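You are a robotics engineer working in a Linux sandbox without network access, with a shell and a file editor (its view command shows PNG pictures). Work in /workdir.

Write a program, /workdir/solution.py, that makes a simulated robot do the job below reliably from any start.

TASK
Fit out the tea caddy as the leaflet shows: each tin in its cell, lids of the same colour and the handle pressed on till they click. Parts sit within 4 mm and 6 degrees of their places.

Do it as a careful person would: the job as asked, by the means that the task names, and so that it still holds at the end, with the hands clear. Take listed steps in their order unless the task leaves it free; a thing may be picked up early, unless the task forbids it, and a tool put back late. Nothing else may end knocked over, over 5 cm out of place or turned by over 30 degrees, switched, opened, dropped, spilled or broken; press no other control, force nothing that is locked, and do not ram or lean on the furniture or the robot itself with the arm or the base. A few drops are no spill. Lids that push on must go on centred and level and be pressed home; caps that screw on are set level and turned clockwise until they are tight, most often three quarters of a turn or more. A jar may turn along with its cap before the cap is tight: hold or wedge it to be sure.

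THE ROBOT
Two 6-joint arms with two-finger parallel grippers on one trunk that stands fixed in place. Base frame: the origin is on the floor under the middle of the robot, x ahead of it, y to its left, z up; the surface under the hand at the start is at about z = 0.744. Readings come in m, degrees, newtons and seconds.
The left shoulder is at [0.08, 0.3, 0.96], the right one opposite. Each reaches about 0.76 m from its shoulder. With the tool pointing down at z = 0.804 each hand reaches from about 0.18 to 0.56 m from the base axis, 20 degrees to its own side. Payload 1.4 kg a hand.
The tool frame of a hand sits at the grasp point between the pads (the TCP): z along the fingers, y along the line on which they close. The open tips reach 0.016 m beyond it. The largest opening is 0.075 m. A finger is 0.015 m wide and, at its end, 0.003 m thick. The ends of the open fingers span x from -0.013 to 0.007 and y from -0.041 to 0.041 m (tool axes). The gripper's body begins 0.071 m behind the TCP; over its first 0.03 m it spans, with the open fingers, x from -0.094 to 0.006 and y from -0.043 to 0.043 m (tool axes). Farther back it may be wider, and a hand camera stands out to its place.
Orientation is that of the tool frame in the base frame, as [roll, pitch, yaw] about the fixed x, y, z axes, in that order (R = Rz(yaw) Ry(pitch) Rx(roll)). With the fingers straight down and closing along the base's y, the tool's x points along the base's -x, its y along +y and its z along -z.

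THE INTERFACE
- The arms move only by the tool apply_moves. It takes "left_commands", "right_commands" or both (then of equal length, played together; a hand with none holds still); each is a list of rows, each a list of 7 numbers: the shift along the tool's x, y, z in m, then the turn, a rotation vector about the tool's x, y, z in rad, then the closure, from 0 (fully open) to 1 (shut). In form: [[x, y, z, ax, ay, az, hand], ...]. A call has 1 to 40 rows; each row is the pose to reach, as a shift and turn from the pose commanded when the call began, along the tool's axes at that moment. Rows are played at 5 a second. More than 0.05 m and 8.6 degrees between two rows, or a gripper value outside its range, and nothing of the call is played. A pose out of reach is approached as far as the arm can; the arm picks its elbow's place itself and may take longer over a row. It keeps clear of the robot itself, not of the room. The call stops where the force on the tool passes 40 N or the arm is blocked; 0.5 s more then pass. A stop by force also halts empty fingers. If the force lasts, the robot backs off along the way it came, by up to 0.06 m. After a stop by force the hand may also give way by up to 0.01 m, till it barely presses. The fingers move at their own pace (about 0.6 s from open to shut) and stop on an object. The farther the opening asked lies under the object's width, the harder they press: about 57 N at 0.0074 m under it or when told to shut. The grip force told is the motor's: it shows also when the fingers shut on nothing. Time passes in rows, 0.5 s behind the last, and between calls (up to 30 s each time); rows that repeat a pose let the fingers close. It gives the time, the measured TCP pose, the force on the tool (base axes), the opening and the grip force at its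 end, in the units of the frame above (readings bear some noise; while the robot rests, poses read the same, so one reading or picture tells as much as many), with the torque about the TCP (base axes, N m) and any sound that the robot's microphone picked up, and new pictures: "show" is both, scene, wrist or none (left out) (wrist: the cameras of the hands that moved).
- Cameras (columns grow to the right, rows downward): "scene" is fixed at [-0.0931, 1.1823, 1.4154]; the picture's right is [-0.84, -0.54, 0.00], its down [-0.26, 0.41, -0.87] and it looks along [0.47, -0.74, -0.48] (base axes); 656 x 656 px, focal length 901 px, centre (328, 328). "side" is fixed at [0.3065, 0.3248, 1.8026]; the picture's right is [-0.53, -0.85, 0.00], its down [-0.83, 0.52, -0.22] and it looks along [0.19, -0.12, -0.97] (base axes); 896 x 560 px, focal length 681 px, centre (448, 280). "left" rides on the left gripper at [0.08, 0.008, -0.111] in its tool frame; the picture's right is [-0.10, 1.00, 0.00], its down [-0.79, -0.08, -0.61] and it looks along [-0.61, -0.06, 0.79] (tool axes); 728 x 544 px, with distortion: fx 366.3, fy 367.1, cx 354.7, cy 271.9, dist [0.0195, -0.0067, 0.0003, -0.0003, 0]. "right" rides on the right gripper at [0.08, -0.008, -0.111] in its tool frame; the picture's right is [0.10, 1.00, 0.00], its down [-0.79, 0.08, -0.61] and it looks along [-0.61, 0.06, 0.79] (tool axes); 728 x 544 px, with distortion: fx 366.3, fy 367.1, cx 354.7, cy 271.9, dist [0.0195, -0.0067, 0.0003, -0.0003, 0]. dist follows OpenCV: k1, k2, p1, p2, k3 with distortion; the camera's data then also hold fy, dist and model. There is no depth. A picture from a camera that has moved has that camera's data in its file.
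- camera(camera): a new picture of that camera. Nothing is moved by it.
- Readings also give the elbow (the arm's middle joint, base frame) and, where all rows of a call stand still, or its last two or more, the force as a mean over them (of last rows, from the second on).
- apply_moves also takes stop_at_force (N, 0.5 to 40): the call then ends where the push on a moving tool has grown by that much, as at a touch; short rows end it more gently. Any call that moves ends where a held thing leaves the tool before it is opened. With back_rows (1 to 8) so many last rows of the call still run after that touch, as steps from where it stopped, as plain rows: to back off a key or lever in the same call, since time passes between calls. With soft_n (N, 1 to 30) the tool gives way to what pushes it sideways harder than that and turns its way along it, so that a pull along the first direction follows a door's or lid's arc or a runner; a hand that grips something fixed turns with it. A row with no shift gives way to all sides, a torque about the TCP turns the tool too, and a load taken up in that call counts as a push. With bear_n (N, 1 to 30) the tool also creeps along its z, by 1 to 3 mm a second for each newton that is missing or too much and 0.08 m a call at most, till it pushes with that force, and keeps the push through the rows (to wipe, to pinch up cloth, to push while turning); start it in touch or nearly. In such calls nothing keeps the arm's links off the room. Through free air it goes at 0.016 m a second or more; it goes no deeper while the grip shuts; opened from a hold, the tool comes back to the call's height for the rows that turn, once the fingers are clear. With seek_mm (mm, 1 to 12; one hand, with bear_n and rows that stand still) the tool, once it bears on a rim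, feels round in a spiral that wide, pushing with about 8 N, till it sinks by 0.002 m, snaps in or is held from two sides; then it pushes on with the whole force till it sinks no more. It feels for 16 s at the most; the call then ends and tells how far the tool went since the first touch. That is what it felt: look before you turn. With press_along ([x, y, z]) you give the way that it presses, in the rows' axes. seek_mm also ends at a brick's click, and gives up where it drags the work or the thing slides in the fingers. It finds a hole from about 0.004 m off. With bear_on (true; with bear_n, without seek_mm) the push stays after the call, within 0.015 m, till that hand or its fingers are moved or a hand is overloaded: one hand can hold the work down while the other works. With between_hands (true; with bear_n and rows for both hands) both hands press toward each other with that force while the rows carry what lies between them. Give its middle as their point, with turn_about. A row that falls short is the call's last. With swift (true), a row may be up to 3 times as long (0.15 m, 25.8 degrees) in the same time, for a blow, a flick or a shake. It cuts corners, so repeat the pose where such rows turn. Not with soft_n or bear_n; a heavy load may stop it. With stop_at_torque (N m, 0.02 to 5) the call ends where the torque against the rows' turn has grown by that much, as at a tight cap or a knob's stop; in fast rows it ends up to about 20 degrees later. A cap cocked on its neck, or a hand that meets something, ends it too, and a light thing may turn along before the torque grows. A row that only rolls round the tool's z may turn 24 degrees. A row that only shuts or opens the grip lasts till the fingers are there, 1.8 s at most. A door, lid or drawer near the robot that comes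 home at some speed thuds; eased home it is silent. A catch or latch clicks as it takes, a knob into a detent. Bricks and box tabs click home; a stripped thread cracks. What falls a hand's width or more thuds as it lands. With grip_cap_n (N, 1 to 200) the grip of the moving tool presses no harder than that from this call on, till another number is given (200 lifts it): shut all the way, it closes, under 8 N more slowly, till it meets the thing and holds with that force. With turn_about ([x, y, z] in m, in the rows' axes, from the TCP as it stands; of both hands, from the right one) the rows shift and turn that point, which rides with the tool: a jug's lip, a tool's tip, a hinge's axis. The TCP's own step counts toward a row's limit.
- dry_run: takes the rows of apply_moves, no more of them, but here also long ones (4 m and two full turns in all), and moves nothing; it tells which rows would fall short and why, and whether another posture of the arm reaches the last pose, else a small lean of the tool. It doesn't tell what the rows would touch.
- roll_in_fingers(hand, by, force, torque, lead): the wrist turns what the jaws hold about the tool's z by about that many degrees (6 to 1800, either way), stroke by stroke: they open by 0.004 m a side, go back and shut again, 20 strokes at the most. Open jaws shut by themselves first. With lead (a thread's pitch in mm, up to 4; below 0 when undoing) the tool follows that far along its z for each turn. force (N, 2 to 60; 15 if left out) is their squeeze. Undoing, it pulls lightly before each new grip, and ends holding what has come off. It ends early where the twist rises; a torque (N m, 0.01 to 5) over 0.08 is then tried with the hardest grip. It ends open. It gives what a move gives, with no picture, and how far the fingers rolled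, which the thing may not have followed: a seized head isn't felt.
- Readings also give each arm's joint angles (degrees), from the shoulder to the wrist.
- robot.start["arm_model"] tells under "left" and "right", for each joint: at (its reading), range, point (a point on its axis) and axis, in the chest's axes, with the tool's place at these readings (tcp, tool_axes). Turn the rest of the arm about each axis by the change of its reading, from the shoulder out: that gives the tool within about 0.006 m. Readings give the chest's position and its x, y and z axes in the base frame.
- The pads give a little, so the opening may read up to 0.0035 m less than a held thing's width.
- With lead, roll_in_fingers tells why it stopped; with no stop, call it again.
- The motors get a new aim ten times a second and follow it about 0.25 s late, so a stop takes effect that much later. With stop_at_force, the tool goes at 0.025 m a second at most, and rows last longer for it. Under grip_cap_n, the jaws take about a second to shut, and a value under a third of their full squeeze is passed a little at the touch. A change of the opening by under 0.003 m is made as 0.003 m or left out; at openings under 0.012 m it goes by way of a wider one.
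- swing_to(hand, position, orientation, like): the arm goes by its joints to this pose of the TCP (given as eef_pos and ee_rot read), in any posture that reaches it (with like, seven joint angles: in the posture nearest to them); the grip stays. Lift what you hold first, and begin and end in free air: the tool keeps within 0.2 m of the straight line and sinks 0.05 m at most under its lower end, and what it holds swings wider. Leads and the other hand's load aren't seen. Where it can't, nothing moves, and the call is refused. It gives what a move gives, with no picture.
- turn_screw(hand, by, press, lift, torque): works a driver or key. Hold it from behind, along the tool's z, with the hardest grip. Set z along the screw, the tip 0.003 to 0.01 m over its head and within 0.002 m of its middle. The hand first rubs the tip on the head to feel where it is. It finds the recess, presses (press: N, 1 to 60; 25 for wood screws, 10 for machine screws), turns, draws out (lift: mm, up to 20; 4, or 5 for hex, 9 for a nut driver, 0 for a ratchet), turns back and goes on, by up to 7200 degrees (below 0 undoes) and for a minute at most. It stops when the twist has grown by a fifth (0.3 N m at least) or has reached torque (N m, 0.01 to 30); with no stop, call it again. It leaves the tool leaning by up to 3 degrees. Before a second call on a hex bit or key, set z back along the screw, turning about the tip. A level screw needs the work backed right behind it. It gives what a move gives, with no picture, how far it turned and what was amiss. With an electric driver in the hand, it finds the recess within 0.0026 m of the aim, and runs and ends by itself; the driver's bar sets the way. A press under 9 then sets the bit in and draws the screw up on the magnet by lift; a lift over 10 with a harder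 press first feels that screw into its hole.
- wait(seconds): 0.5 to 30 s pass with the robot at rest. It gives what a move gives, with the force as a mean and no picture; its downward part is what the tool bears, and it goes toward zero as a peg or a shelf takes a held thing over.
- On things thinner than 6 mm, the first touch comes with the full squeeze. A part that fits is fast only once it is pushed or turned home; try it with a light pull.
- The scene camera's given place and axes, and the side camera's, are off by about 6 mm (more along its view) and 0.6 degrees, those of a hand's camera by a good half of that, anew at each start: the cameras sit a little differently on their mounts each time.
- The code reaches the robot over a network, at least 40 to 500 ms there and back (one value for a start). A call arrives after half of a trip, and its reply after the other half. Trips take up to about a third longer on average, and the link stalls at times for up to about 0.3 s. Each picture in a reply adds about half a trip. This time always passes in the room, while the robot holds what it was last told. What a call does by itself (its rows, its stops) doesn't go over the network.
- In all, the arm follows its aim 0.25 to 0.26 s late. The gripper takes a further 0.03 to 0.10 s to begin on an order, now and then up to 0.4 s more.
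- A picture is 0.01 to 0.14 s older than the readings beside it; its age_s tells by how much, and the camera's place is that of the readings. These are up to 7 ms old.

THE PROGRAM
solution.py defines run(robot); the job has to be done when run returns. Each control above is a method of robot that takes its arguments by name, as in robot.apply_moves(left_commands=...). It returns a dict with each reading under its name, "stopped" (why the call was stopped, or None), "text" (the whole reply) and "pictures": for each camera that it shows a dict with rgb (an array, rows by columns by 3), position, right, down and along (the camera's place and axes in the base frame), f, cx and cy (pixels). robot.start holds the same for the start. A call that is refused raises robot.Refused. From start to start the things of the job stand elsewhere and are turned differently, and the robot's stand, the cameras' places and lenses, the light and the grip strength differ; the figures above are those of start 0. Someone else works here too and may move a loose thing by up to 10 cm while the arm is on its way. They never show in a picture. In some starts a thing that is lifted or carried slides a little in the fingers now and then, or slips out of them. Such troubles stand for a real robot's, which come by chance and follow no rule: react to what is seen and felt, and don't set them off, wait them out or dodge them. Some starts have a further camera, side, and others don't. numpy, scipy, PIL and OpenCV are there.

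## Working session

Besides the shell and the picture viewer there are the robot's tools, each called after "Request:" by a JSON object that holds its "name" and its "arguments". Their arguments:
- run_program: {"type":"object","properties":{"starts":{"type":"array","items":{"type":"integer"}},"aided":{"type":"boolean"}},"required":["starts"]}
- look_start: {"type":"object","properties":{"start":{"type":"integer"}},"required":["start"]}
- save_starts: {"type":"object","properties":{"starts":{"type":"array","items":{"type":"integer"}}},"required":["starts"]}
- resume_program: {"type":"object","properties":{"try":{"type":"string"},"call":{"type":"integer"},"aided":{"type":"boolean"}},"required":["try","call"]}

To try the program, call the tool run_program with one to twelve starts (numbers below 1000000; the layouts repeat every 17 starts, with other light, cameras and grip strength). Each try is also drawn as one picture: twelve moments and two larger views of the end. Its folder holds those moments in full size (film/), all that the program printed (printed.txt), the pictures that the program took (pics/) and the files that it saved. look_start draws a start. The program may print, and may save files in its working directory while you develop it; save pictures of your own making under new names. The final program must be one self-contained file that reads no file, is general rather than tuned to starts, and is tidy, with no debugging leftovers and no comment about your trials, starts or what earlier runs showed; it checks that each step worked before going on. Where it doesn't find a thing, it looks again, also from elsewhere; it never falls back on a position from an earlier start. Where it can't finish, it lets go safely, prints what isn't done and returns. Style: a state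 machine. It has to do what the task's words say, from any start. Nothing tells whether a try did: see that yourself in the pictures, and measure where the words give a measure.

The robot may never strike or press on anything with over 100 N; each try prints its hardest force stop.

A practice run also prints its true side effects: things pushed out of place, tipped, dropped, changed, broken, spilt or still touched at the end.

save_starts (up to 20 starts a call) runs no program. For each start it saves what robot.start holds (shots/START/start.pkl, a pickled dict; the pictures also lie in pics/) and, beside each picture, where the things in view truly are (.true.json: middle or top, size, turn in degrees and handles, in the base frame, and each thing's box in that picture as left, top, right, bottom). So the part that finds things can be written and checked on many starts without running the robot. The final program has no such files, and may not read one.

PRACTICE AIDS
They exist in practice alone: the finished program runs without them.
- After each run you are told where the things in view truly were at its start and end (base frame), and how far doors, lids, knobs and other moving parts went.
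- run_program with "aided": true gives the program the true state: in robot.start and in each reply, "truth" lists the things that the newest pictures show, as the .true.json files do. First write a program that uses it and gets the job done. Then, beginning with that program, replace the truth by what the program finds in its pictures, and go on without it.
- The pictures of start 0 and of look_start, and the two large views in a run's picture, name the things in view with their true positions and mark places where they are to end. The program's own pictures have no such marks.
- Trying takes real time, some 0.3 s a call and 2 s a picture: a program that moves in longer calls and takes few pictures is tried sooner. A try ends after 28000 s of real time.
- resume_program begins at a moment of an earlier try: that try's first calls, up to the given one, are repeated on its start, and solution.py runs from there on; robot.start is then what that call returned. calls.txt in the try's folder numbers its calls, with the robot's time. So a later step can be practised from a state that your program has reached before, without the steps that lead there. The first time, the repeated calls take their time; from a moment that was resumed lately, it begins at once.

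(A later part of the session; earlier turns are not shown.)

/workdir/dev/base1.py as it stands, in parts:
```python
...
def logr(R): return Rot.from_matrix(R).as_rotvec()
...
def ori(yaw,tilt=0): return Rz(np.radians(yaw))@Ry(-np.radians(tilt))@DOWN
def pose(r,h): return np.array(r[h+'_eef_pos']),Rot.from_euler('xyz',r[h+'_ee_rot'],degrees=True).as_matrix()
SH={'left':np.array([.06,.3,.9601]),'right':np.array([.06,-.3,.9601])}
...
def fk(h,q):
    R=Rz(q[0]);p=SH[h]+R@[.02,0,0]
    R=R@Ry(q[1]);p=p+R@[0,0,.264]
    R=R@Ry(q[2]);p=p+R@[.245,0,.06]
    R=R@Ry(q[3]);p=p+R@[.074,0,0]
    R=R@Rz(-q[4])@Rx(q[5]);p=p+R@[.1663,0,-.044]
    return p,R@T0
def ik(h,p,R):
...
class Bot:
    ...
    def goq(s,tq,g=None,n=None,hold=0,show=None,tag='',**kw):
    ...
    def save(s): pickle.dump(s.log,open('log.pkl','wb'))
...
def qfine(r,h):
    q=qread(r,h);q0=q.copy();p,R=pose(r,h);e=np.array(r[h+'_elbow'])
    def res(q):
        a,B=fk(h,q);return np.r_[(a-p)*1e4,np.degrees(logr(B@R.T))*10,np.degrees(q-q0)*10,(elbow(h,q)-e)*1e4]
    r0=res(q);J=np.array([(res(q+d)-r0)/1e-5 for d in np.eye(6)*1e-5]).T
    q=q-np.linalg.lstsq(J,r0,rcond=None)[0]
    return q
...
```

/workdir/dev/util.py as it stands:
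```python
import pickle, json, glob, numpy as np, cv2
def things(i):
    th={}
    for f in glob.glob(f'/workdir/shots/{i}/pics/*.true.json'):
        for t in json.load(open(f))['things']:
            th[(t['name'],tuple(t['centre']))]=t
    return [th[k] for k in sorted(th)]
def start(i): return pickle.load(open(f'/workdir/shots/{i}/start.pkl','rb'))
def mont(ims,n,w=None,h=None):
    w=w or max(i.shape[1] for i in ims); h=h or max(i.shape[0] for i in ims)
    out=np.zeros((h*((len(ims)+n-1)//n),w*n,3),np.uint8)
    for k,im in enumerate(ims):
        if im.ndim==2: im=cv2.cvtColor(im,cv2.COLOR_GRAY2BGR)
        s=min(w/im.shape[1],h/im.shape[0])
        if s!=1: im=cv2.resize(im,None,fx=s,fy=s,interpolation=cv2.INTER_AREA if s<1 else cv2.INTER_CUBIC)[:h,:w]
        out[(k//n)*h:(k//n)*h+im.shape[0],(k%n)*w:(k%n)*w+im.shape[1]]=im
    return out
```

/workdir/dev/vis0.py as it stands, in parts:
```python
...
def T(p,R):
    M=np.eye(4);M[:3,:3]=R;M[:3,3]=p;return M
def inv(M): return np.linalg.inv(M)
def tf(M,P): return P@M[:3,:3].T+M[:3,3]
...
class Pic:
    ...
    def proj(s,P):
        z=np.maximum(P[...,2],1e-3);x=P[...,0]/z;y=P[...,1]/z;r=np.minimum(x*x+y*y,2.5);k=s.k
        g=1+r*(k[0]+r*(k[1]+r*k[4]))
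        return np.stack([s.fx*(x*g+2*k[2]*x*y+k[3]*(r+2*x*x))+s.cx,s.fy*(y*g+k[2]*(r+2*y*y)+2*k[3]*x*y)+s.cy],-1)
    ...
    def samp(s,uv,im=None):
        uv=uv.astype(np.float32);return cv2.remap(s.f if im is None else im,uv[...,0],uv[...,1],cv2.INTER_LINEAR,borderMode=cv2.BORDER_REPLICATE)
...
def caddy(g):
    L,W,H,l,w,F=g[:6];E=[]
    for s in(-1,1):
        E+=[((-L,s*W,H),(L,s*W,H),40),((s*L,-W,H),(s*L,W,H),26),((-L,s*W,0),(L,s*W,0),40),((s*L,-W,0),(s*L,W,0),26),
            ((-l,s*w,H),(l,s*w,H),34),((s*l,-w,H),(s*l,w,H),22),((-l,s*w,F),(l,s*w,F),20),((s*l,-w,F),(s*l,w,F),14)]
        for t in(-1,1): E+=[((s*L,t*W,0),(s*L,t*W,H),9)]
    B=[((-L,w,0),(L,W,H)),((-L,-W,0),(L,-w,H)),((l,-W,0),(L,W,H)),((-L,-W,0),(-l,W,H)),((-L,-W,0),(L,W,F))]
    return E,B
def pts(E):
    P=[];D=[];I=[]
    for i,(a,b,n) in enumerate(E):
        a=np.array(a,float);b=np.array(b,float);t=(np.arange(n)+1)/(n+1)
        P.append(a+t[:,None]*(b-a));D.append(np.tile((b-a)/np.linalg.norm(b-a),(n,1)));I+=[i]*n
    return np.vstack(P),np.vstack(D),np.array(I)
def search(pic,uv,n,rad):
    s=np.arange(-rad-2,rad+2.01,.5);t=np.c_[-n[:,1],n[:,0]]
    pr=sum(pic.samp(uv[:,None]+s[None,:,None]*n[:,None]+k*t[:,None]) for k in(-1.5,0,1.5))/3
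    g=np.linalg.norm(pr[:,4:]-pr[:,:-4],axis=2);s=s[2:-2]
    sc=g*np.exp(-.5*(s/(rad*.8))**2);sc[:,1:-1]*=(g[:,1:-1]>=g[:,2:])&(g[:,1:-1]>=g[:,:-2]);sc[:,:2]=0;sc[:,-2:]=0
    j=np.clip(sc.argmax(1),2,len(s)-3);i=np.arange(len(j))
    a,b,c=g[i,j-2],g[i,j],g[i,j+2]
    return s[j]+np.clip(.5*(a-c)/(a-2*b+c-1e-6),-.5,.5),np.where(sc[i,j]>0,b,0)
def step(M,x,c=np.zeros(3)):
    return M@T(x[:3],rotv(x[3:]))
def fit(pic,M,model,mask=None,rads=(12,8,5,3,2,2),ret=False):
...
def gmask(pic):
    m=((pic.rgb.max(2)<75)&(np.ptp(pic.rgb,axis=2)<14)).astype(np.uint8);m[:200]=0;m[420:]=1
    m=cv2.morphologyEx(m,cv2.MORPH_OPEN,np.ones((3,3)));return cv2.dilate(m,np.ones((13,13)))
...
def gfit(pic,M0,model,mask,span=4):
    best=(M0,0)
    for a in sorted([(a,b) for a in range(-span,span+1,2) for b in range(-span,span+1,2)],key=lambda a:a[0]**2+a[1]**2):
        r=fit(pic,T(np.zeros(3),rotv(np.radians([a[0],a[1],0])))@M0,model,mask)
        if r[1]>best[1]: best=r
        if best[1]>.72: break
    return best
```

View /workdir/v/a.png

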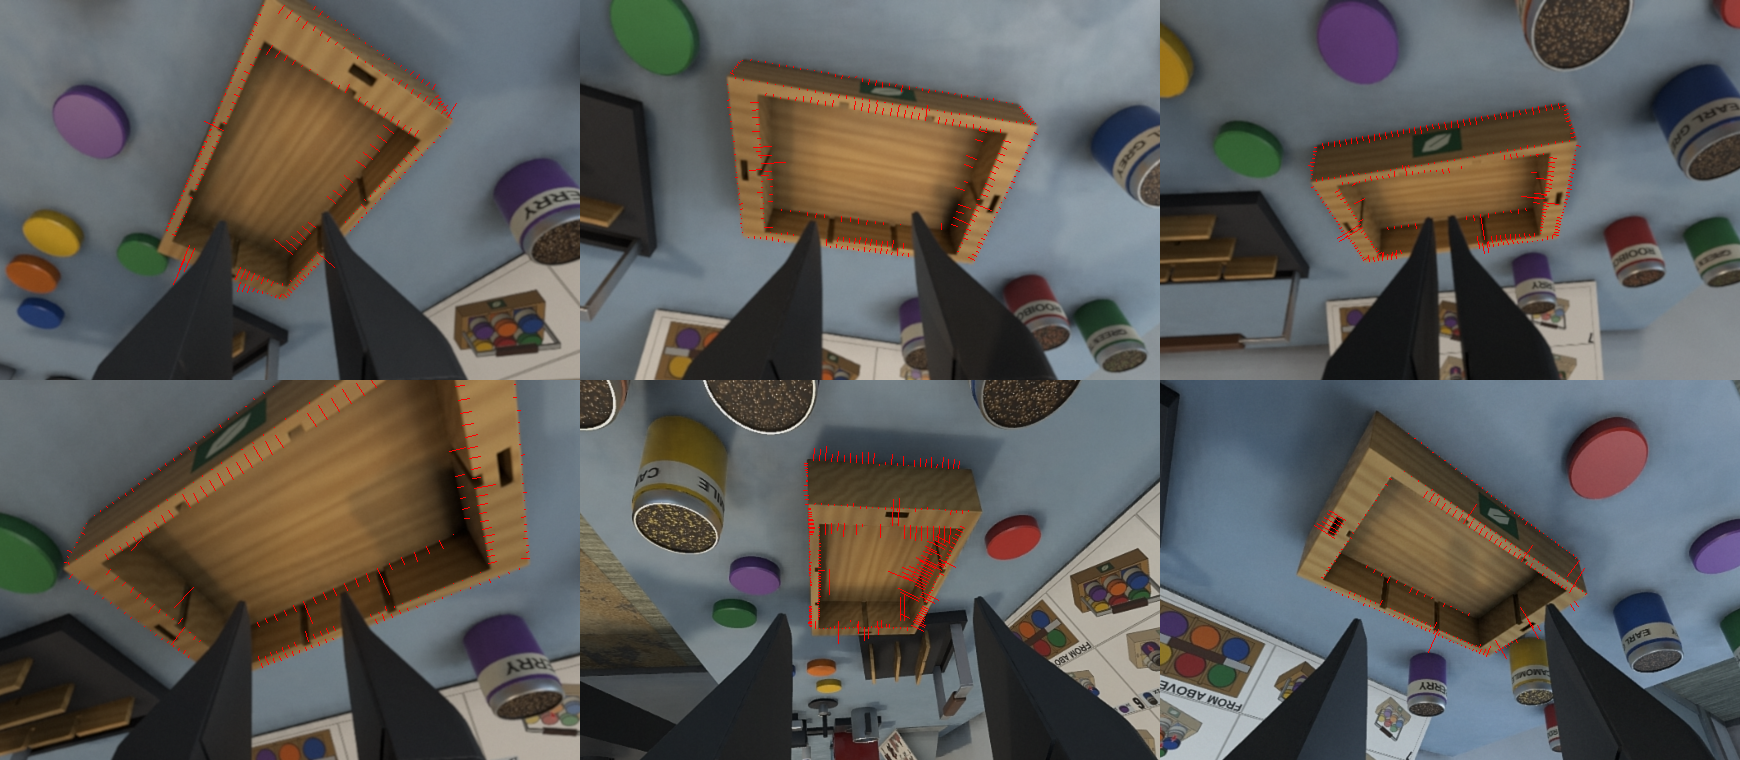

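```bash
cd /workdir && python3 - <<'E'
s=open('dev/vis0.py').read()
s=s.replace("""    a,b,c=g[i,j-2],g[i,j],g[i,j+2]
    return s[j]+np.clip(.5*(a-c)/(a-2*b+c-1e-6),-.5,.5),np.where(sc[i,j]>0,b,0)""","""    st=np.where(sc[i,j]>0,g[i,j],0);d=s[j]
    if not hasattr(pic,'lin') or pic.lin is None: pic.lin=cv2.GaussianBlur((pic.f/255)**GAM[0],(0,0),.7)
    for it in range(2):
        pr=sum(pic.samp(uv[:,None]+(d[:,None]+np.arange(-2,3))[:,:,None]*n[:,None]+k*t[:,None],pic.lin) for k in(-1.5,0,1.5))
        G=pr[:,2:]-pr[:,:-2];a,b,c=(G*G[:,1:2]).sum(2).T
        d=d+np.clip(.5*(a-c)/np.minimum(a-2*b+c,-1e-9),-.6,.6)
    return d,st""").replace("def T(","GAM=[2.2]\ndef T(").replace("best[1]>.72","best[1]>.85")
open('dev/vis0.py','w').write(s)
E
cat > /tmp/c.py <<'E'
import sys; sys.path.insert(0,'/workdir/dev')
from util import *
from vis0 import *
from scipy.optimize import least_squares
np.set_printoptions(precision=2,floatmode='fixed',sign=' ')
out=pickle.load(open('/tmp/fits.pkl','rb'))
g0=np.array([.105,.0645,.044,.086,.0565,.006]);model=caddy(g0)
for gam in (1.8,2.6,2.2):
 GAM[0]=gam
 for st in out:
    A=[];b=[];rr=[]
    for o in out[st]:
        pic=o['pic'];pic.f=pic.rgb.astype(np.float32);pic.lin=None;m=gmask(pic)
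        if st==7 and o['sc']<.78 and o['tag']=='cad': o['M']=gfit(pic,inv(pic.T)@o['W'],model,m)[0]
        o['M'],o['sc'],o['ob']=fit(pic,o['M'],model,m,rads=(3,2,2),ret=True);pic.f=pic.lin=None
        if o['tag']!='cad':continue
        idx,tgt,n,w0,r=o['ob'];fx,fy,cx,cy,k=pic.fx,pic.fy,pic.cx,pic.cy,pic.k.copy();rr.append(np.median(np.abs(r)))
        def f(x):
            P=pts(caddy(g0+np.r_[0,x[6:11]])[0])[0][idx]
            pic.fx=fx+x[11]*1e3;pic.fy=fy+x[12]*1e3;pic.cx=cx+x[13]*1e3;pic.cy=cy+x[14]*1e3;pic.k=k+[x[15],0,0,0,0]
            return ((pic.proj(tf(step(o['M'],x[:6]),P))-tgt)*n).sum(1)
        J=np.array([(f(e)-f(e*0))/1e-5 for e in np.eye(16)*1e-5]).T;r=f(np.zeros(16));w=np.sqrt(w0*(np.abs(r)<.7))
        J*=w[:,None];r*=w;Q=np.linalg.qr(J[:,:6])[0];A.append(J[:,6:]-Q@(Q.T@J[:,6:]));b.append(r-Q@(Q.T@r))
    A=np.vstack(A);b=np.concatenate(b)
    print(gam,st,np.mean(rr).round(3),-np.linalg.lstsq(A,b,rcond=None)[0]*1e3,-np.linalg.lstsq(A[:,:5],b,rcond=None)[0]*1e3,-np.linalg.lstsq(A[:,5:],b,rcond=None)[0]*1e3)
pickle.dump(out,open('/tmp/fits.pkl','wb'))
for st in out:
    O=[o for o in out[st] if o['sc']>.6 and np.allclose(o['W'],out[st][-1]['W'])]
    Q=[qfine(o['r'],'left') for o in O];X=inv(T(*pose(O[0]['r'],'left')))@O[0]['pic'].T
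    def res(x,mode):
        r=[]
        for o,q in zip(O,Q):
            e=o['qc']-q
            d=x[:6]+(x[18:24]*e*10 if mode>=1 else 0)
            if mode>=2: d=d+np.r_[0,x[24]*np.sin(q[1]),x[25]*np.cos(q[1]+q[2]),x[26]*np.cos(q[1]+q[2]+q[3]),x[27]*np.sin(q[4]),x[28]*np.sin(q[5])]
            Wm=step(T(*fk('left',q+d))@X,x[6:12])@o['M'];W=step(o['W'],x[12:18])
            r+=[*(Wm[:3,3]-W[:3,3])*1e3,*np.degrees(logr(Wm[:3,:3]@W[:3,:3].T))*4]
        return np.r_[np.array(r)*2,x[:6]/.05,x[6:9]/.004,x[9:12]/.006,x[12:15]/.0005,x[15:17]/1e-4,x[17]/.006,x[18:]/.1]
    for mode in (0,1,2):
        s=least_squares(res,np.zeros(29),args=(mode,));x=s.x;r=s.fun[:len(O)*6].reshape(-1,6)/[2,2,2,8,8,8]
        print(st,len(O),mode,'rms',r.std(0),'off',np.degrees(x[:6]),'cam',x[6:9]*1e3,np.degrees(x[9:12]))
        if mode: print('      flex',x[18:24]*10,np.degrees(x[24:]))
E
time python3 /tmp/c.py
```

```text
1.8 9 0.177 [-0.05 -0.22  0.25  0.22 -0.13 -0.74 -0.35  0.50 -2.77  4.98] [-0.07 -0.30  0.23  0.20 -0.25] [ 2.40  0.39  0.23  3.10 -4.69]
1.8 13 0.208 [-0.00 -0.29  0.17  0.31 -0.29 -1.40 -1.53  0.53 -0.62 -0.91] [ 0.03 -0.40  0.17  0.33 -0.40] [  1.50  -0.74   0.58   4.22 -11.23]
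1.8 7 0.177 [ 0.01 -0.45  0.32  0.30 -0.08 -0.64  0.11  1.43 -2.21  4.35] [-0.03 -0.35  0.30  0.26 -0.06] [ 3.72  0.33  0.31  6.39 -8.52]
2.6 9 0.213 [-0.00  0.14  0.39  0.34 -0.24  1.27  0.46  0.73 -0.05 10.05] [-0.07  0.06  0.35  0.27 -0.15] [ 3.04  2.02  0.57  2.93 -3.17]
2.6 13 0.214 [-0.00  0.06  0.24  0.33 -0.33  0.16 -1.43  0.67  2.00  2.13] [-0.01 -0.19  0.22  0.31 -0.33] [ 1.73 -0.05  0.76  3.88 -8.78]
2.6 7 0.181 [ 0.03 -0.29  0.38  0.33 -0.07  0.09  0.53  1.55 -1.46  7.81] [-0.03 -0.15  0.34  0.27  0.05] [ 4.18  1.32  0.38  6.27 -5.52]
2.2 9 0.187 [-0.02 -0.06  0.33  0.28 -0.22  0.26  0.09  0.67 -1.31  7.49] [-0.06 -0.12  0.30  0.24 -0.21] [ 2.71  1.19  0.46  3.20 -4.33]
2.2 13 0.205 [-0.00 -0.07  0.20  0.31 -0.31 -0.31 -1.51  0.55  1.05  1.32] [ 0.00 -0.32  0.19  0.31 -0.37] [ 1.65 -0.44  0.58  3.78 -8.67]
2.2 7 0.177 [ 0.02 -0.39  0.35  0.33 -0.08 -0.51  0.32  1.53 -2.45  6.75] [-0.03 -0.25  0.32  0.28 -0.03] [ 3.73  0.79  0.43  5.75 -6.46]
9 28 0 rms [ 0.68  1.00  0.90  0.12  0.33  0.13] off [-0.13  0.01  0.58 -0.16 -0.34  2.00] cam [ 1.76  6.65 -1.87] [-0.05 -0.21 -0.16]
9 28 1 rms [ 0.64  0.50  0.61  0.13  0.31  0.09] off [-0.10  0.19  0.33 -0.15 -0.32  1.97] cam [ 1.49  7.24 -2.41] [-0.00 -0.20 -0.15]
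      flex [-0.22 -0.07 -0.05 -0.01  0.02 -0.07] [ 0.00  0.00  0.00  0.00  0.00]
9 28 2 rms [ 0.61  0.44  0.60  0.14  0.31  0.09] off [-0.09  0.28  0.71 -0.13 -0.31  1.99] cam [ 1.50  7.42 -2.52] [ 0.11 -0.21 -0.15]
      flex [-0.24 -0.07 -0.05 -0.00 -0.03 -0.06] [-0.07 -0.56 -0.06  0.49 -0.09]
13 11 0 rms [ 0.57  0.65  0.46  0.11  0.13  0.09] off [ 1.64 -0.28  1.00  0.90  0.84 -3.43] cam [-4.78  3.42  0.40] [ 0.17  0.41  0.36]
13 11 1 rms [ 0.40  0.27  0.27  0.11  0.11  0.06] off [ 1.10  0.67 -0.08  1.15  0.51 -3.60] cam [-1.35  2.84 -3.30] [ 0.07  0.26  0.16]
      flex [-0.31  0.01  0.16  0.16 -0.06 -0.01] [ 0.00  0.00  0.00  0.00  0.00]
13 11 2 rms [ 0.31  0.28  0.20  0.11  0.10  0.06] off [ 1.16  0.51  1.19  1.29  0.29 -3.53] cam [-1.99 -0.12 -1.37] [-0.02  0.05  0.02]
      flex [-0.30  0.02  0.16  0.20 -0.04 -0.00] [ 0.02 -2.24  2.41 -1.16 -0.10]
7 28 0 rms [ 0.61  0.89  1.11  0.18  0.21  0.19] off [ 0.20  0.04  0.91 -2.64  2.09  2.55] cam [-0.99  3.65 -4.96] [-0.19  0.04  0.09]
7 28 1 rms [ 0.61  0.61  0.99  0.18  0.18  0.18] off [ 0.19  0.12  0.88 -2.74  2.11  2.58] cam [-1.10  4.41 -5.60] [-0.15  0.04  0.10]
      flex [-0.20 -0.05 -0.05 -0.02  0.01 -0.05] [ 0.00  0.00  0.00  0.00  0.00]
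7 28 2 rms [ 0.56  0.58  0.80  0.17  0.23  0.15] off [ 0.26 -1.31 -0.06 -2.44  2.15  2.66] cam [-1.46  0.47 -1.81] [-0.29  0.06  0.12]
      flex [-0.19 -0.05 -0.03 -0.02  0.01  0.00] [ 0.71  1.39  1.42 -0.82 -0.17]
real	0m14.572s
user	0m15.157s
sys	0m0.519s
```

```bash
cd /workdir && cat >> dev/vis0.py <<'E'
def caddy2(g):
    L,W,H,l,w,F,s0,s1,sw,px,gw,gd=g;E,B=caddy(g)
    E=[e for e in E if not(e[0][2]==H and abs(e[0][0])==l)]
    for s in(-1,1):
        E+=[((s*s0,-sw,H),(s*s0,sw,H),7),((s*s1,-sw,H),(s*s1,sw,H),7),((s*(l+gd),-gw,H),(s*(l+gd),gw,H),2),((-px+gw,s*w,H),(px-gw,s*w,H),10)]
        for t in(-1,1):
            E+=[((s*s0,t*sw,H),(s*s1,t*sw,H),2),((s*l,t*gw,H),(s*l,t*w,H),10),((t*(px+gw),s*w,H),(t*l,s*w,H),10),((s*l,t*gw,F),(s*l,t*gw,H),6),((s*l,t*gw,H),(s*(l+gd),t*gw,H),1),((t*px-gw,s*(w+gd),H),(t*px+gw,s*(w+gd),H),2)]
            for u in(-1,1): E+=[((t*px+u*gw,s*w,F),(t*px+u*gw,s*w,H),6)]
    return E,B
E
cat > /tmp/c.py <<'E'
import sys; sys.path.insert(0,'/workdir/dev')
from util import *
from vis0 import *
from scipy.optimize import least_squares
np.set_printoptions(precision=2,floatmode='fixed',sign=' ')
out=pickle.load(open('/tmp/fits.pkl','rb'))
g0=np.array([.105,.0645,.044,.0863,.0567,.006,.096,.1012,.0086,.0296,.0031,.0035])
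for it in range(3):
  model=caddy2(g0);AA=[];bb=[]
  for st in out:
    A=[];b=[];rr=[]
    for o in out[st]:
        pic=o['pic'];pic.f=pic.rgb.astype(np.float32);pic.lin=None;m=gmask(pic)
        o['M'],o['sc'],o['ob']=fit(pic,o['M'],model,m,rads=(2,2),ret=True);pic.f=pic.lin=None
        idx,tgt,n,w0,r=o['ob'];fx,fy,cx,cy,k=pic.fx,pic.fy,pic.cx,pic.cy,pic.k.copy();rr.append(np.median(np.abs(r)))
        def f(x):
            P=pts(caddy2(g0+np.r_[0,x[11:]])[0])[0][idx]
            pic.fx=fx+x[6]*1e3;pic.fy=fy+x[7]*1e3;pic.cx=cx+x[8]*1e3;pic.cy=cy+x[9]*1e3;pic.k=k+[x[10],0,0,0,0]
            return ((pic.proj(tf(step(o['M'],x[:6]),P))-tgt)*n).sum(1)
        r=f(np.zeros(22));J=np.array([(f(e)-r)/1e-5 for e in np.eye(22)*1e-5]).T;r=f(np.zeros(22));w=np.sqrt(w0*(np.abs(r)<.7))
        J*=w[:,None];r*=w;Q=np.linalg.qr(J[:,:6])[0];A.append(J[:,6:]-Q@(Q.T@J[:,6:]));b.append(r-Q@(Q.T@r))
    A=np.vstack(A);b=np.concatenate(b);AA.append(A);bb.append(b)
    if it==2: print(st,np.mean(rr).round(3),-np.linalg.lstsq(A,b,rcond=None)[0]*1e3,-np.linalg.lstsq(A[:,:5],b,rcond=None)[0]*1e3)
  g0[1:]-=np.linalg.lstsq(np.vstack(AA)[:,5:],np.concatenate(bb),rcond=None)[0];print(g0*1e3)
pickle.dump(out,open('/tmp/fits.pkl','wb'))
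for st in (9,7):
    O=[o for o in out[st] if o['sc']>.6 and np.allclose(o['W'],out[st][-1]['W'])]
    Q=[qfine(o['r'],'left') for o in O];X=inv(T(*pose(O[0]['r'],'left')))@O[0]['pic'].T
    def res(x):
        r=[]
        for o,q in zip(O,Q):
            e=o['qc']-q;d=x[:6]+x[18:24]*e*10
            Wm=step(T(*fk('left',q+d))@X,x[6:12])@o['M'];W=step(o['W'],x[12:18])
            r+=[*(Wm[:3,3]-W[:3,3])*1e3,*np.degrees(logr(Wm[:3,:3]@W[:3,:3].T))*4]
        return np.r_[np.array(r)*2,x[:6]/.05,x[6:9]/.004,x[9:12]/.006,x[12:15]/.0005,x[15:17]/1e-4,x[17]/.006,x[18:]/.1]
    s=least_squares(res,np.zeros(24),loss='soft_l1');x=s.x;r=s.fun[:len(O)*6].reshape(-1,6)/[2,2,2,8,8,8]
    print(st,len(O),'rms',r.std(0),'off',np.degrees(x[:6]),'cam',x[6:9]*1e3,np.degrees(x[9:12]))
    for o,q,rr in zip(O,Q,r):
        Tt=step(o['W'],x[12:18])@inv(o['M'])@inv(step(X,x[6:12]));qt=ik('left',Tt[:3,3],Tt[:3,:3])
        print(np.degrees(q).round().astype(int),np.degrees(o['qc']-q),np.degrees(qt-q-x[:6]),rr[:3])
E
time python3 /tmp/c.py
```

```text
[ 105.00   64.51   43.76   86.37   56.89    5.96   96.03  101.43    8.80   29.58    3.17    3.50]
[ 105.00   64.51   43.72   86.39   56.94    5.92   96.04  101.46    8.81   29.57    3.18    3.49]
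9 0.159 [ 1.35  1.03  0.31  1.47 -2.85 -0.06  0.13 -0.03 -0.05  0.04 -0.02  0.00  0.01 -0.05 -0.01 -0.01] [ 0.78  1.17  0.13  0.01 -1.71]
13 0.169 [ 1.40 -0.05 -0.03  2.46 -0.59  0.06  0.04 -0.08  0.05 -0.20 -0.07 -0.08  0.02 -0.02  0.02 -0.02] [ 0.01 -0.17  0.29 -0.05  0.75]
7 0.147 [-0.43 -0.31  0.31 -1.04 -1.40 -0.05  0.09  0.03 -0.06  0.21  0.04  0.06 -0.03 -0.01 -0.01  0.03] [ 0.10 -0.36  0.00  0.20 -1.70]
[ 105.00   64.51   43.71   86.39   56.95    5.91   96.04  101.47    8.81   29.57    3.18    3.49]
9 28 rms [ 0.67  0.50  0.57  0.13  0.34  0.12] off [-0.08  0.15  0.22 -0.06 -0.26  1.94] cam [ 0.93  6.46 -1.99] [-0.06 -0.11 -0.07]
[-33 -15  30  50 -13 -16] [-0.37 -1.24  1.11 -1.00 -0.51  1.01] [ 0.41 -0.46  0.51 -0.24  0.26  0.33] [ 0.41 -0.55 -0.06]
[-12  45 -35  74   9  36] [ 0.46  1.65 -1.97  1.17  0.95  1.02] [ 0.14  3.73 -7.36  5.21  0.36  0.24] [ 1.07 -0.19 -2.24]
[-9 12 12 48 10 35] [ 0.58 -1.63  1.06 -1.16  0.67 -0.73] [-0.13 -0.08  0.11 -0.02  0.03  0.16] [ 0.18  0.15 -0.65]
[-15  38 -21  63   6  60] [-0.52  1.41 -1.61  1.22 -0.63  0.93] [ 0.15 -0.23  0.24 -0.20  0.08 -0.22] [-0.34  0.31 -0.43]
[-21  48 -45  82  -3 -42] [-0.48  1.25 -0.77  0.63 -0.76 -0.94] [ 0.04 -0.37  0.56 -0.49 -0.10  0.06] [-1.01  0.32 -0.09]
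[  8  32 -15  70  28  79] [ 0.40 -2.11  1.36 -1.24  1.08  0.90] [-0.19 -0.26  0.41 -0.32  0.02 -0.29] [-0.39  0.85 -0.95]
[-27   5  14  52  -8 -26] [-0.63 -1.16  0.82 -1.02 -0.79 -1.07] [ 0.25 -0.31  0.42 -0.22  0.31  0.45] [ 0.98  1.26 -0.13]
[-11  49 -41  77  12  80] [ 0.55  1.31 -0.99  0.68  0.88  1.10] [-0.25  0.18 -0.56  0.36 -0.23 -0.28] [-0.29 -0.12 -0.31]
[-29   9  17  44 -12 -30] [-0.15 -1.65  1.36 -1.34 -0.38 -0.82] [ 0.26 -0.12  0.21 -0.10  0.26  0.36] [ 0.40 -0.26  0.05]
[-28  39 -30  74 -12 -62] [ 0.49  1.09 -0.57  0.28  0.27 -1.07] [-0.23 -0.35  0.54 -0.39  0.00  0.05] [ 0.16  1.04  0.13]
[-5 23  2 52 17 59] [ 0.73 -1.82  1.01 -0.80  1.21  1.26] [-0.17 -0.02  0.09 -0.00 -0.01 -0.38] [ 0.26 -0.13 -0.33]
[-41  22   0  59 -22 -74] [-0.44 -1.52 -1.40  1.03 -0.96 -1.08] [ 0.12  0.10  0.23 -0.21 -0.00  0.18] [-0.08 -0.17  0.74]
[-49  35 -26  81 -28 -80] [-0.34  1.40 -1.09  0.69 -1.19 -0.87] [-0.05 -0.04  0.35 -0.42 -0.37 -0.18] [-1.81 -0.19  0.10]
[-23  46 -33  72  -9 -67] [ 0.22  1.33 -0.89 -1.27  0.91  0.67] [-0.20 -0.30  0.47 -0.28 -0.25 -0.23] [-0.08 -0.04  0.09]
[-19  44 -19  49  -1  -1] [ 0.56 -1.54  0.22 -0.60  1.07  1.06] [-0.13  0.20 -0.21  0.15 -0.02 -0.06] [-0.24 -0.05 -0.09]
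[-18  45 -19  49   1   0] [ 0.57 -0.09 -1.26  0.85  1.02  1.15] [-0.11  0.16 -0.20  0.11  0.04 -0.07] [-0.32  0.15  0.14]
[-17  45 -21  50   2   1] [ 0.51  0.89 -1.05  0.77  0.48  1.06] [-0.33  0.03 -0.09  0.04 -0.33 -0.13] [-0.15  0.34  0.16]
[-17  45 -21  51   2   2] [ 0.72  1.17 -0.98  0.60  0.92  1.07] [-0.19  0.05 -0.20  0.15 -0.12 -0.12] [-0.26 -0.20 -0.04]
[-16  45 -21  51   3   2] [ 0.50  1.45 -1.24  0.78  0.66  0.90] [-0.26  0.10 -0.22  0.16 -0.22 -0.14] [ 0.04  0.25  0.44]
[-16  45 -21  51   3   2] [-0.31  0.32 -0.07 -0.36 -0.49 -0.13] [ 0.04  0.08 -0.17  0.13 -0.26 -0.07] [-0.36 -0.86  0.14]
[-18  44 -21  50   2   1] [-0.62 -1.04  1.08 -0.90 -0.81 -0.84] [ 0.14  0.19 -0.13  0.09  0.05 -0.02] [ 0.29  0.28  0.54]
[-19  44 -19  49   0   0] [-0.60 -2.34  0.91 -1.05 -0.87 -1.04] [-0.03  0.24 -0.23  0.21 -0.27  0.01] [ 0.09  0.13 -0.21]
[-21  43 -18  47  -1  -2] [-0.63 -2.22  1.11 -1.08 -1.07 -1.13] [ 0.08  0.14 -0.23  0.19 -0.10  0.04] [-0.24  0.23 -0.90]
[-22  41 -16  46  -3  -3] [-0.40 -2.02  0.92 -1.07 -0.45 -0.96] [ 0.18  0.28 -0.25  0.19  0.17  0.07] [ 0.09  0.03  0.35]
[-22  41 -16  46  -3  -3] [-0.36 -2.22  0.90 -0.98 -0.49 -1.06] [ 0.18  0.28 -0.27  0.21  0.17  0.04] [-0.02  0.04  0.10]
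[-23  41 -16  45  -3  -4] [-0.32 -1.96  0.82 -0.89 -0.41 -0.53] [ 0.12  0.27 -0.23  0.19  0.00  0.06] [-0.04 -0.45  0.24]
[-19  43 -19  49   1   0] [-0.15 -0.89  0.36 -1.02 -0.94 -0.96] [ 0.06  0.19 -0.19  0.14 -0.05 -0.05] [-0.17 -0.30  0.29]
[-13  47 -23  53   4   4] [ 0.03  1.14 -1.11  1.36  1.47  1.49] [ 0.06  0.06 -0.16  0.50  0.04  0.18] [ 2.21 -1.19  0.45]
7 28 rms [ 0.60  0.59  0.87  0.15  0.14  0.17] off [ 0.51  0.26  0.40 -2.60  2.12  2.61] cam [-1.15  3.99 -3.71] [-0.07  0.06  0.11]
[-40  -7  26  46 -12 -14] [-0.44 -0.86  0.92 -1.18 -0.94  0.80] [ 0.46 -0.45  0.35 -0.09  0.42  0.38] [ 0.65  0.09 -0.62]
[-19  17   7  46   9  33] [ 0.22  0.99 -1.01 -0.67  1.12  0.83] [-0.09 -0.11 -0.19  0.23 -0.09 -0.12] [-0.85 -0.02 -1.62]
[-24  49 -38  68   6  60] [-0.45  2.00 -2.06  1.51 -0.88  0.80] [ 0.05 -0.83  1.43 -0.84 -0.14 -0.28] [ 0.73 -0.63 -0.01]
[ -3  40 -25  69  27  77] [ 0.26 -1.42  0.23  1.04  1.33  0.96] [-0.18  0.27 -0.81  0.54 -0.07 -0.15] [-0.51  0.57 -1.87]
[-36  14   7  50  -8 -25] [-0.45 -1.52  0.94 -0.93 -0.93 -1.05] [ 0.13  0.02 -0.08  0.15  0.21  0.21] [ 1.01  0.92 -0.12]
[-37  14  10  43 -11 -29] [-0.37  1.05  0.73 -1.07 -0.96 -0.82] [ 0.27 -0.23  0.16 -0.02  0.28  0.33] [ 0.55 -0.09  0.13]
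[-37  52 -50  81 -11 -62] [ 0.39  1.84 -1.75  1.27 -0.22 -0.64] [-0.18 -1.22  2.42 -1.53 -0.08  0.13] [ 0.26  0.29  0.81]
[-15  31  -7  52  17  58] [ 0.43 -1.40  0.29 -0.59  1.15  0.98] [-0.22  0.17 -0.53  0.56 -0.26 -0.30] [ 0.11 -0.53 -0.78]
[-48  29  -9  58 -22 -72] [-0.42 -1.31 -1.14  0.92 -1.27 -1.02] [ 0.09 -0.25  0.80 -0.66 -0.23  0.40] [-1.06 -0.77 -0.11]
[-31  62 -60  82  -9 -67] [ 0.08  1.23 -0.68  0.55  0.77  0.76] [-0.23 -0.68  1.97 -1.54 -0.43 -0.04] [-1.18  0.23  2.83]
[-43   1  20  46 -13 -40] [-0.41 -1.16  0.86 -1.16 -0.94  0.80] [ 0.26 -0.23  0.20  0.08  0.09  0.09] [ 0.56 -1.44 -0.12]
[-15  48 -44  79  15  74] [ 0.23  1.62 -1.66  1.25  1.13  1.15] [-0.21 -0.77  1.07 -0.52 -0.14 -0.31] [ 0.91  0.31 -0.97]
[-26  43 -27  64   2 -22] [-0.38 -1.76  0.28 -0.43 -0.73 -1.02] [ 0.09  0.12 -0.16  0.22  0.06  0.17] [ 0.57  0.12 -0.32]
[-14  40 -22  63  18  50] [ 0.19 -2.15  1.10 -0.98  1.16  1.03] [-0.28  0.01 -0.21  0.20 -0.30 -0.51] [-0.06  0.32 -0.96]
[-28  53 -35  55   1   0] [-0.07  1.69 -1.30 -0.22 -0.58 -0.38] [-0.15  0.05  0.04 -0.14 -0.06  0.00] [ 0.08  1.43  0.99]
[-27  54 -37  55   1   0] [ 0.42  1.53 -1.10  0.85  0.90  0.65] [-0.14 -0.08  0.15 -0.05 -0.18 -0.04] [ 0.21 -0.62  0.46]
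[-26  55 -38  56   2   2] [ 0.43  1.65 -1.30  0.97  1.09  0.50] [-0.16 -0.10  0.12 -0.12 -0.09 -0.16] [-0.08  0.24  0.12]
[-26  56 -39  57   2   2] [ 0.35  1.55 -1.04  0.71  0.64  0.61] [-0.20 -0.19  0.27 -0.17 -0.26 -0.14] [ 0.06 -0.11  0.09]
[-25  56 -38  57   3   2] [ 0.37  1.84 -1.46  1.02  0.73  0.63] [-0.24 -0.09  0.07 -0.09 -0.32 -0.15] [-0.24  0.07  0.14]
[-26  56 -38  57   2   2] [-0.30  0.72 -0.22 -0.13  0.03 -0.37] [ 0.19 -0.11  0.17 -0.15  0.09 -0.04] [-0.54 -0.49 -0.02]
[-27  55 -37  56   2   1] [-0.59 -0.49  0.13 -0.54 -1.15 -1.06] [ 0.01  0.17 -0.25  0.00 -0.11 -0.06] [-0.66  1.24 -0.01]
[-29  55 -36  54   0  -1] [-0.42 -1.80  0.41 -0.71 -1.02 -0.70] [ 0.07  0.22 -0.25  0.19 -0.05 -0.18] [ 0.11  0.21  0.02]
[-30  54 -35  53  -1  -2] [-0.38 -2.15  1.03 -1.15 -1.12 -0.76] [ 0.14  0.15 -0.05  0.01  0.07  0.00] [-0.07 -0.07  0.32]
[-31  53 -33  51  -2  -3] [-0.46 -1.80 -0.01 -0.30 -1.14 -0.71] [ 0.11  0.24 -0.21  0.14 -0.07  0.09] [-0.30 -0.29  0.22]
[-32  52 -32  51  -3  -4] [-0.33 -1.63 -0.27 -0.26 -0.95 -0.77] [ 0.11  0.34 -0.34  0.23 -0.01  0.13] [-0.27 -0.32  0.54]
[-32  52 -33  51  -3  -4] [-0.36 -1.92  0.11 -0.54 -0.89 -0.89] [ 0.22  0.25 -0.17  0.16  0.19  0.10] [ 0.08 -0.47  0.68]
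[-29  55 -37  55   1   0] [-0.04 -0.80  0.50 -1.00 -1.07 -1.00] [-0.00  0.16 -0.17  0.07 -0.15 -0.26] [-0.30 -0.08  0.28]
[-22  58 -39  58   4   4] [-0.22  2.15 -3.01  2.21  1.84  1.40] [ 0.27 -0.07 -0.11  0.36  0.66  0.48] [ 1.34  0.02 -1.18]
real	0m16.338s
user	0m16.497s
sys	0m0.544s
```

```bash
cd /workdir && cat >> dev/base1.py <<'E'
def play(s,paths,show=None,tag='',**kw):
    n=max(len(v) for v in paths.values())
    for h,Q in paths.items():
        p0,R0=s.cmd[h];rows=[]
        for q in list(Q)+[Q[-1]]*(n-len(Q)):
            p,R=fk(h,q);rows.append([*map(float,R0.T@(p-p0)),*map(float,logr(R0.T@R)),s.g[h]])
        kw[h+'_commands']=rows;s.cmd[h]=(p,R);s.q[h]=q.copy()
    if show: kw['show']=show
    r=s.r.apply_moves(**kw);s.last=r
    s.log.append((tag,{h:s.q[h].copy() for h in s.q},r))
    if r['stopped']: print(len(s.log),r['text'])
    return r
Bot.play=play
E
cat dev/base1.py > solution.py; cat >> solution.py <<'E'
def run(robot):
    b=Bot(robot); t0=time.time(); rad=np.radians
    T={t['name']:t for t in robot.start['truth']}
    c=np.array(T['tea caddy']['centre']); mode={-85:0,-84:1,-80:2,-81:3}[int(T['tea caddy']['yaw'])]
    rng=np.random.default_rng(1)
    D=rad([.45,1.6,1.0,.85,.8,.9])
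    def pic(): b.log.append(('pic',dict(b.q),robot.camera(camera='left')))
    try:
        hr=b.q['right'].copy(); hr[0]=0
        b.goq({'right':hr})
        v=c-SH['left'];az=np.degrees(np.arctan2(v[1],v[0]))
        Q={'left':ik('left',c+[-.0,0,.105],ori(az,18)),'right':ik('right',np.array([.48,-.2,.9]),ori(70,10))}
        b.goq(Q,tag='st0')
        if mode==0:
            sg=np.array([1,1,-1,1,1,1])
            for name,prof in (('u1',[-1,-2,-3,-3,-2,-1,0]),('u2',[-1,-2,-3,-3,-1.5,-1,-.6,-.3,0]),('u3',[-1,-2,-2.8,-2.8,-1,-.7,-.5,-.35,-.2,-.1,0])):
                for i in range(10):
                    t={h:Q[h]+rad(rng.uniform(-.3,.3,6)) for h in Q}
                    b.play({h:[t[h]+sg*D*(1+k) for k in prof] for h in Q},tag=(name,t));pic()
        if mode==1:
            for name,prof in (('d1',[(1.8-.1*k)*(-1)**k for k in range(12)]+[0]),('d2',[(1.6-.1*(k//2))*(-1)**(k//2) for k in range(20)]+[0]),('d3',[(2.2-.05*k)*(-1)**k for k in range(30)]+[0])):
                for i in range(10):
                    t={h:Q[h]+rad(rng.uniform(-.3,.3,6)) for h in Q}
                    b.play({h:[t[h]+np.array([1,1,-1,1,1,1])*D*k for k in prof] for h in Q},tag=(name,t));pic()
        if mode==2:
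            b.play({h:[qfine(b.last,h)] for h in Q},tag='n')
            for j in range(6):
                for A in (1,1.2,1.4,1.6,1.6,1.6,1.8,2,2,-1,-1.2,-1.4,-1.6,-1.6,-1.6,-1.8,-2,-2):
                    q={h:qfine(b.last,h) for h in Q}
                    b.play({h:[q[h]+np.eye(6)[j]*D*A,q[h]] for h in Q},tag=('p',j,A,q))
                    if j in(0,4): pic()
        if mode==3:
            b.play({h:[qfine(b.last,h)] for h in Q},tag='n')
            for j in range(6):
              for sg in (1,-1):
                q={h:qfine(b.last,h) for h in Q}
                for k in range(12):
                    b.play({h:[q[h]+np.eye(6)[j]*sg*(D+rad(.1*k-.2))] for h in Q},tag=('s',j,sg*(k+1),q))
    finally:
        b.save(); print('real',time.time()-t0)
E
```

```text
(no output)
```

Request:
{"name": "run_program", "arguments": {"starts": [9,0,4,12], "aided": true}}

```text
start 9: the program ran to its end; ended at 90 s after 62 calls; force stops 0; side effects: none; picture: runs/004_start9/film.png
truly, at the start (base frame, m): tea caddy middle [0.532, 0.142, 0.768], turned -85.0 degrees; long divider middle [0.615, -0.157, 0.77], turned -94.0 degrees; short divider middle [0.535, -0.152, 0.77], turned -94.0 degrees; short divider middle [0.575, -0.155, 0.77], turned -94.0 degrees; green tea tin middle [0.657, 0.455, 0.782], turned 79.0 degrees; red tea tin middle [0.642, 0.352, 0.782], turned -136.0 degrees; yellow tea tin middle [0.397, 0.436, 0.782], turned -161.0 degrees; blue tea tin middle [0.461, 0.336, 0.782], turned -121.0 degrees; orange tea tin middle [0.362, 0.212, 0.782], turned -99.0 degrees; purple tea tin middle [0.706, 0.245, 0.782], turned 144.0 degrees; green tin lid middle [0.473, -0.024, 0.753], turned -21.0 degrees; red tin lid middle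 [0.381, 0.341, 0.753], turned -87.0 degrees; yellow tin lid middle [0.39, -0.049, 0.753], turned -98.0 degrees; blue tin lid middle [0.401, -0.21, 0.753], turned -92.0 degrees; orange tin lid middle [0.381, -0.13, 0.753], turned -61.0 degrees; purple tin lid middle [0.394, 0.092, 0.753], turned -21.0 degrees
truly, at the end (base frame, m): tea caddy middle [0.532, 0.142, 0.768], turned -85.0 degrees; long divider middle [0.615, -0.157, 0.77], turned -94.0 degrees; short divider middle [0.535, -0.152, 0.77], turned -94.0 degrees; short divider middle [0.575, -0.155, 0.77], turned -94.0 degrees; green tea tin middle [0.657, 0.455, 0.782], turned 79.0 degrees; red tea tin middle [0.642, 0.352, 0.782], turned -136.0 degrees; yellow tea tin middle [0.397, 0.436, 0.782], turned -161.0 degrees; blue tea tin middle [0.461, 0.336, 0.782], turned -121.0 degrees; orange tea tin middle [0.362, 0.212, 0.782], turned -99.0 degrees; purple tea tin middle [0.706, 0.245, 0.782], turned 144.0 degrees; green tin lid middle [0.473, -0.024, 0.753], turned -21.0 degrees; red tin lid middle [0.381, 0.341, 0.753], turned -87.0 degrees; yellow tin lid middle [0.39, -0.049, 0.753], turned -98.0 degrees; blue tin lid middle [0.401, -0.21, 0.753], turned -92.0 degrees; orange tin lid middle [0.381, -0.13, 0.753], turned -61.0 degrees; purple tin lid middle [0.394, 0.092, 0.753], turned -21.0 degrees
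real 107.07202100753784

start 0: the program ran to its end; ended at 159 s after 62 calls; force stops 0; side effects: none; picture: runs/004_start0/film.png
truly, at the start (base frame, m): tea caddy middle [0.527, 0.186, 0.766], turned -84.0 degrees; long divider middle [0.655, -0.04, 0.768], turned -87.0 degrees; short divider middle [0.575, -0.044, 0.768], turned -87.0 degrees; short divider middle [0.615, -0.042, 0.768], turned -87.0 degrees; green tea tin middle [0.339, 0.387, 0.779], turned -168.0 degrees; red tea tin middle [0.451, 0.381, 0.779], turned 99.0 degrees; yellow tea tin middle [0.641, 0.268, 0.779], turned -166.0 degrees; blue tea tin middle [0.653, 0.123, 0.779], turned 71.0 degrees; orange tea tin middle [0.385, 0.247, 0.779], turned 168.0 degrees; purple tea tin middle [0.548, 0.367, 0.779], turned 20.0 degrees; green tin lid middle [0.42, -0.048, 0.751], turned 166.0 degrees; red tin lid middle [0.346, 0.524, 0.751], turned -77.0 degrees; yellow tin lid middle [0.392, 0.08, 0.751], turned 52.0 degrees; blue tin lid middle [0.473, -0.18, 0.751], turned 81.0 degrees; orange tin lid middle [0.362, -0.2, 0.751], turned 71.0 degrees; purple tin lid middle [0.378, 0.165, 0.751], turned 25.0 degrees
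truly, at the end (base frame, m): tea caddy middle [0.527, 0.186, 0.766], turned -84.0 degrees; long divider middle [0.655, -0.04, 0.768], turned -87.0 degrees; short divider middle [0.575, -0.044, 0.768], turned -87.0 degrees; short divider middle [0.615, -0.042, 0.768], turned -87.0 degrees; green tea tin middle [0.339, 0.387, 0.779], turned -168.0 degrees; red tea tin middle [0.451, 0.381, 0.779], turned 99.0 degrees; yellow tea tin middle [0.641, 0.268, 0.779], turned -166.0 degrees; blue tea tin middle [0.653, 0.123, 0.779], turned 71.0 degrees; orange tea tin middle [0.385, 0.247, 0.779], turned 168.0 degrees; purple tea tin middle [0.548, 0.367, 0.779], turned 20.0 degrees; green tin lid middle [0.42, -0.048, 0.751], turned 166.0 degrees; red tin lid middle [0.346, 0.524, 0.751], turned -77.0 degrees; yellow tin lid middle [0.392, 0.08, 0.751], turned 52.0 degrees; blue tin lid middle [0.473, -0.18, 0.751], turned 81.0 degrees; orange tin lid middle [0.362, -0.2, 0.751], turned 71.0 degrees; purple tin lid middle [0.378, 0.165, 0.751], turned 25.0 degrees
real 167.20158576965332

start 4: the program ran to its end; ended at 161 s after 147 calls; force stops 0; side effects: none; picture: runs/004_start4/film.png
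truly, at the start (base frame, m): tea caddy middle [0.498, 0.125, 0.762], turned -80.0 degrees; long divider middle [0.689, -0.091, 0.764], turned -84.0 degrees; short divider middle [0.609, -0.099, 0.764], turned -84.0 degrees; short divider middle [0.649, -0.095, 0.764], turned -84.0 degrees; green tea tin middle [0.45, 0.468, 0.775], turned 117.0 degrees; red tea tin middle [0.429, 0.272, 0.775], turned -7.0 degrees; yellow tea tin middle [0.358, 0.481, 0.775], turned 75.0 degrees; blue tea tin middle [0.559, 0.297, 0.775], turned 87.0 degrees; orange tea tin middle [0.338, 0.374, 0.775], turned -106.0 degrees; purple tea tin middle [0.546, 0.421, 0.775], turned -141.0 degrees; green tin lid middle [0.623, 0.223, 0.747], turned -57.0 degrees; red tin lid middle [0.237, 0.469, 0.747], turned -171.0 degrees; yellow tin lid middle [0.425, -0.077, 0.747], turned -23.0 degrees; blue tin lid middle [0.337, -0.114, 0.747], turned -34.0 degrees; orange tin lid middle [0.486, -0.213, 0.747], turned -107.0 degrees; purple tin lid middle [0.244, 0.383, 0.747], turned 91.0 degrees
truly, at the end (base frame, m): tea caddy middle [0.498, 0.125, 0.762], turned -80.0 degrees; long divider middle [0.689, -0.091, 0.764], turned -84.0 degrees; short divider middle [0.609, -0.099, 0.764], turned -84.0 degrees; short divider middle [0.649, -0.095, 0.764], turned -84.0 degrees; green tea tin middle [0.45, 0.468, 0.775], turned 117.0 degrees; red tea tin middle [0.429, 0.272, 0.775], turned -7.0 degrees; yellow tea tin middle [0.358, 0.481, 0.775], turned 75.0 degrees; blue tea tin middle [0.559, 0.297, 0.775], turned 87.0 degrees; orange tea tin middle [0.338, 0.374, 0.775], turned -106.0 degrees; purple tea tin middle [0.546, 0.421, 0.775], turned -141.0 degrees; green tin lid middle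 [0.623, 0.223, 0.747], turned -57.0 degrees; red tin lid middle [0.237, 0.469, 0.747], turned -171.0 degrees; yellow tin lid middle [0.425, -0.077, 0.747], turned -23.0 degrees; blue tin lid middle [0.337, -0.114, 0.747], turned -34.0 degrees; orange tin lid middle [0.486, -0.213, 0.747], turned -107.0 degrees; purple tin lid middle [0.244, 0.383, 0.747], turned 91.0 degrees
real 168.94220280647278

start 12: the program ran to its end; ended at 136 s after 147 calls; force stops 0; side effects: none; picture: runs/004_start12/film.png
truly, at the start (base frame, m): tea caddy middle [0.536, 0.145, 0.767], turned -81.0 degrees; long divider middle [0.663, -0.119, 0.769], turned -65.0 degrees; short divider middle [0.59, -0.153, 0.769], turned -65.0 degrees; short divider middle [0.627, -0.136, 0.769], turned -65.0 degrees; green tea tin middle [0.435, 0.392, 0.781], turned -107.0 degrees; red tea tin middle [0.522, 0.357, 0.781], turned 16.0 degrees; yellow tea tin middle [0.451, 0.311, 0.781], turned 161.0 degrees; blue tea tin middle [0.692, 0.19, 0.781], turned -87.0 degrees; orange tea tin middle [0.352, 0.333, 0.781], turned 62.0 degrees; purple tea tin middle [0.626, 0.325, 0.781], turned 166.0 degrees; green tin lid middle [0.418, 0.054, 0.752], turned 116.0 degrees; red tin lid middle [0.327, 0.232, 0.752], turned -133.0 degrees; yellow tin lid middle [0.386, 0.146, 0.752], turned -61.0 degrees; blue tin lid middle [0.442, -0.215, 0.752], turned -12.0 degrees; orange tin lid middle [0.484, -0.068, 0.752], turned -163.0 degrees; purple tin lid middle [0.386, -0.09, 0.752], turned 180.0 degrees
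truly, at the end (base frame, m): tea caddy middle [0.536, 0.145, 0.767], turned -81.0 degrees; long divider middle [0.663, -0.119, 0.769], turned -65.0 degrees; short divider middle [0.59, -0.153, 0.769], turned -65.0 degrees; short divider middle [0.627, -0.136, 0.769], turned -65.0 degrees; green tea tin middle [0.435, 0.392, 0.781], turned -107.0 degrees; red tea tin middle [0.522, 0.357, 0.781], turned 16.0 degrees; yellow tea tin middle [0.451, 0.311, 0.781], turned 161.0 degrees; blue tea tin middle [0.692, 0.19, 0.781], turned -87.0 degrees; orange tea tin middle [0.352, 0.333, 0.781], turned 62.0 degrees; purple tea tin middle [0.626, 0.325, 0.781], turned 166.0 degrees; green tin lid middle [0.418, 0.054, 0.752], turned 116.0 degrees; red tin lid middle [0.327, 0.232, 0.752], turned -133.0 degrees; yellow tin lid middle [0.386, 0.146, 0.752], turned -61.0 degrees; blue tin lid middle [0.442, -0.215, 0.752], turned -12.0 degrees; orange tin lid middle [0.484, -0.068, 0.752], turned -163.0 degrees; purple tin lid middle [0.386, -0.09, 0.752], turned 180.0 degrees
real 120.16550469398499
```

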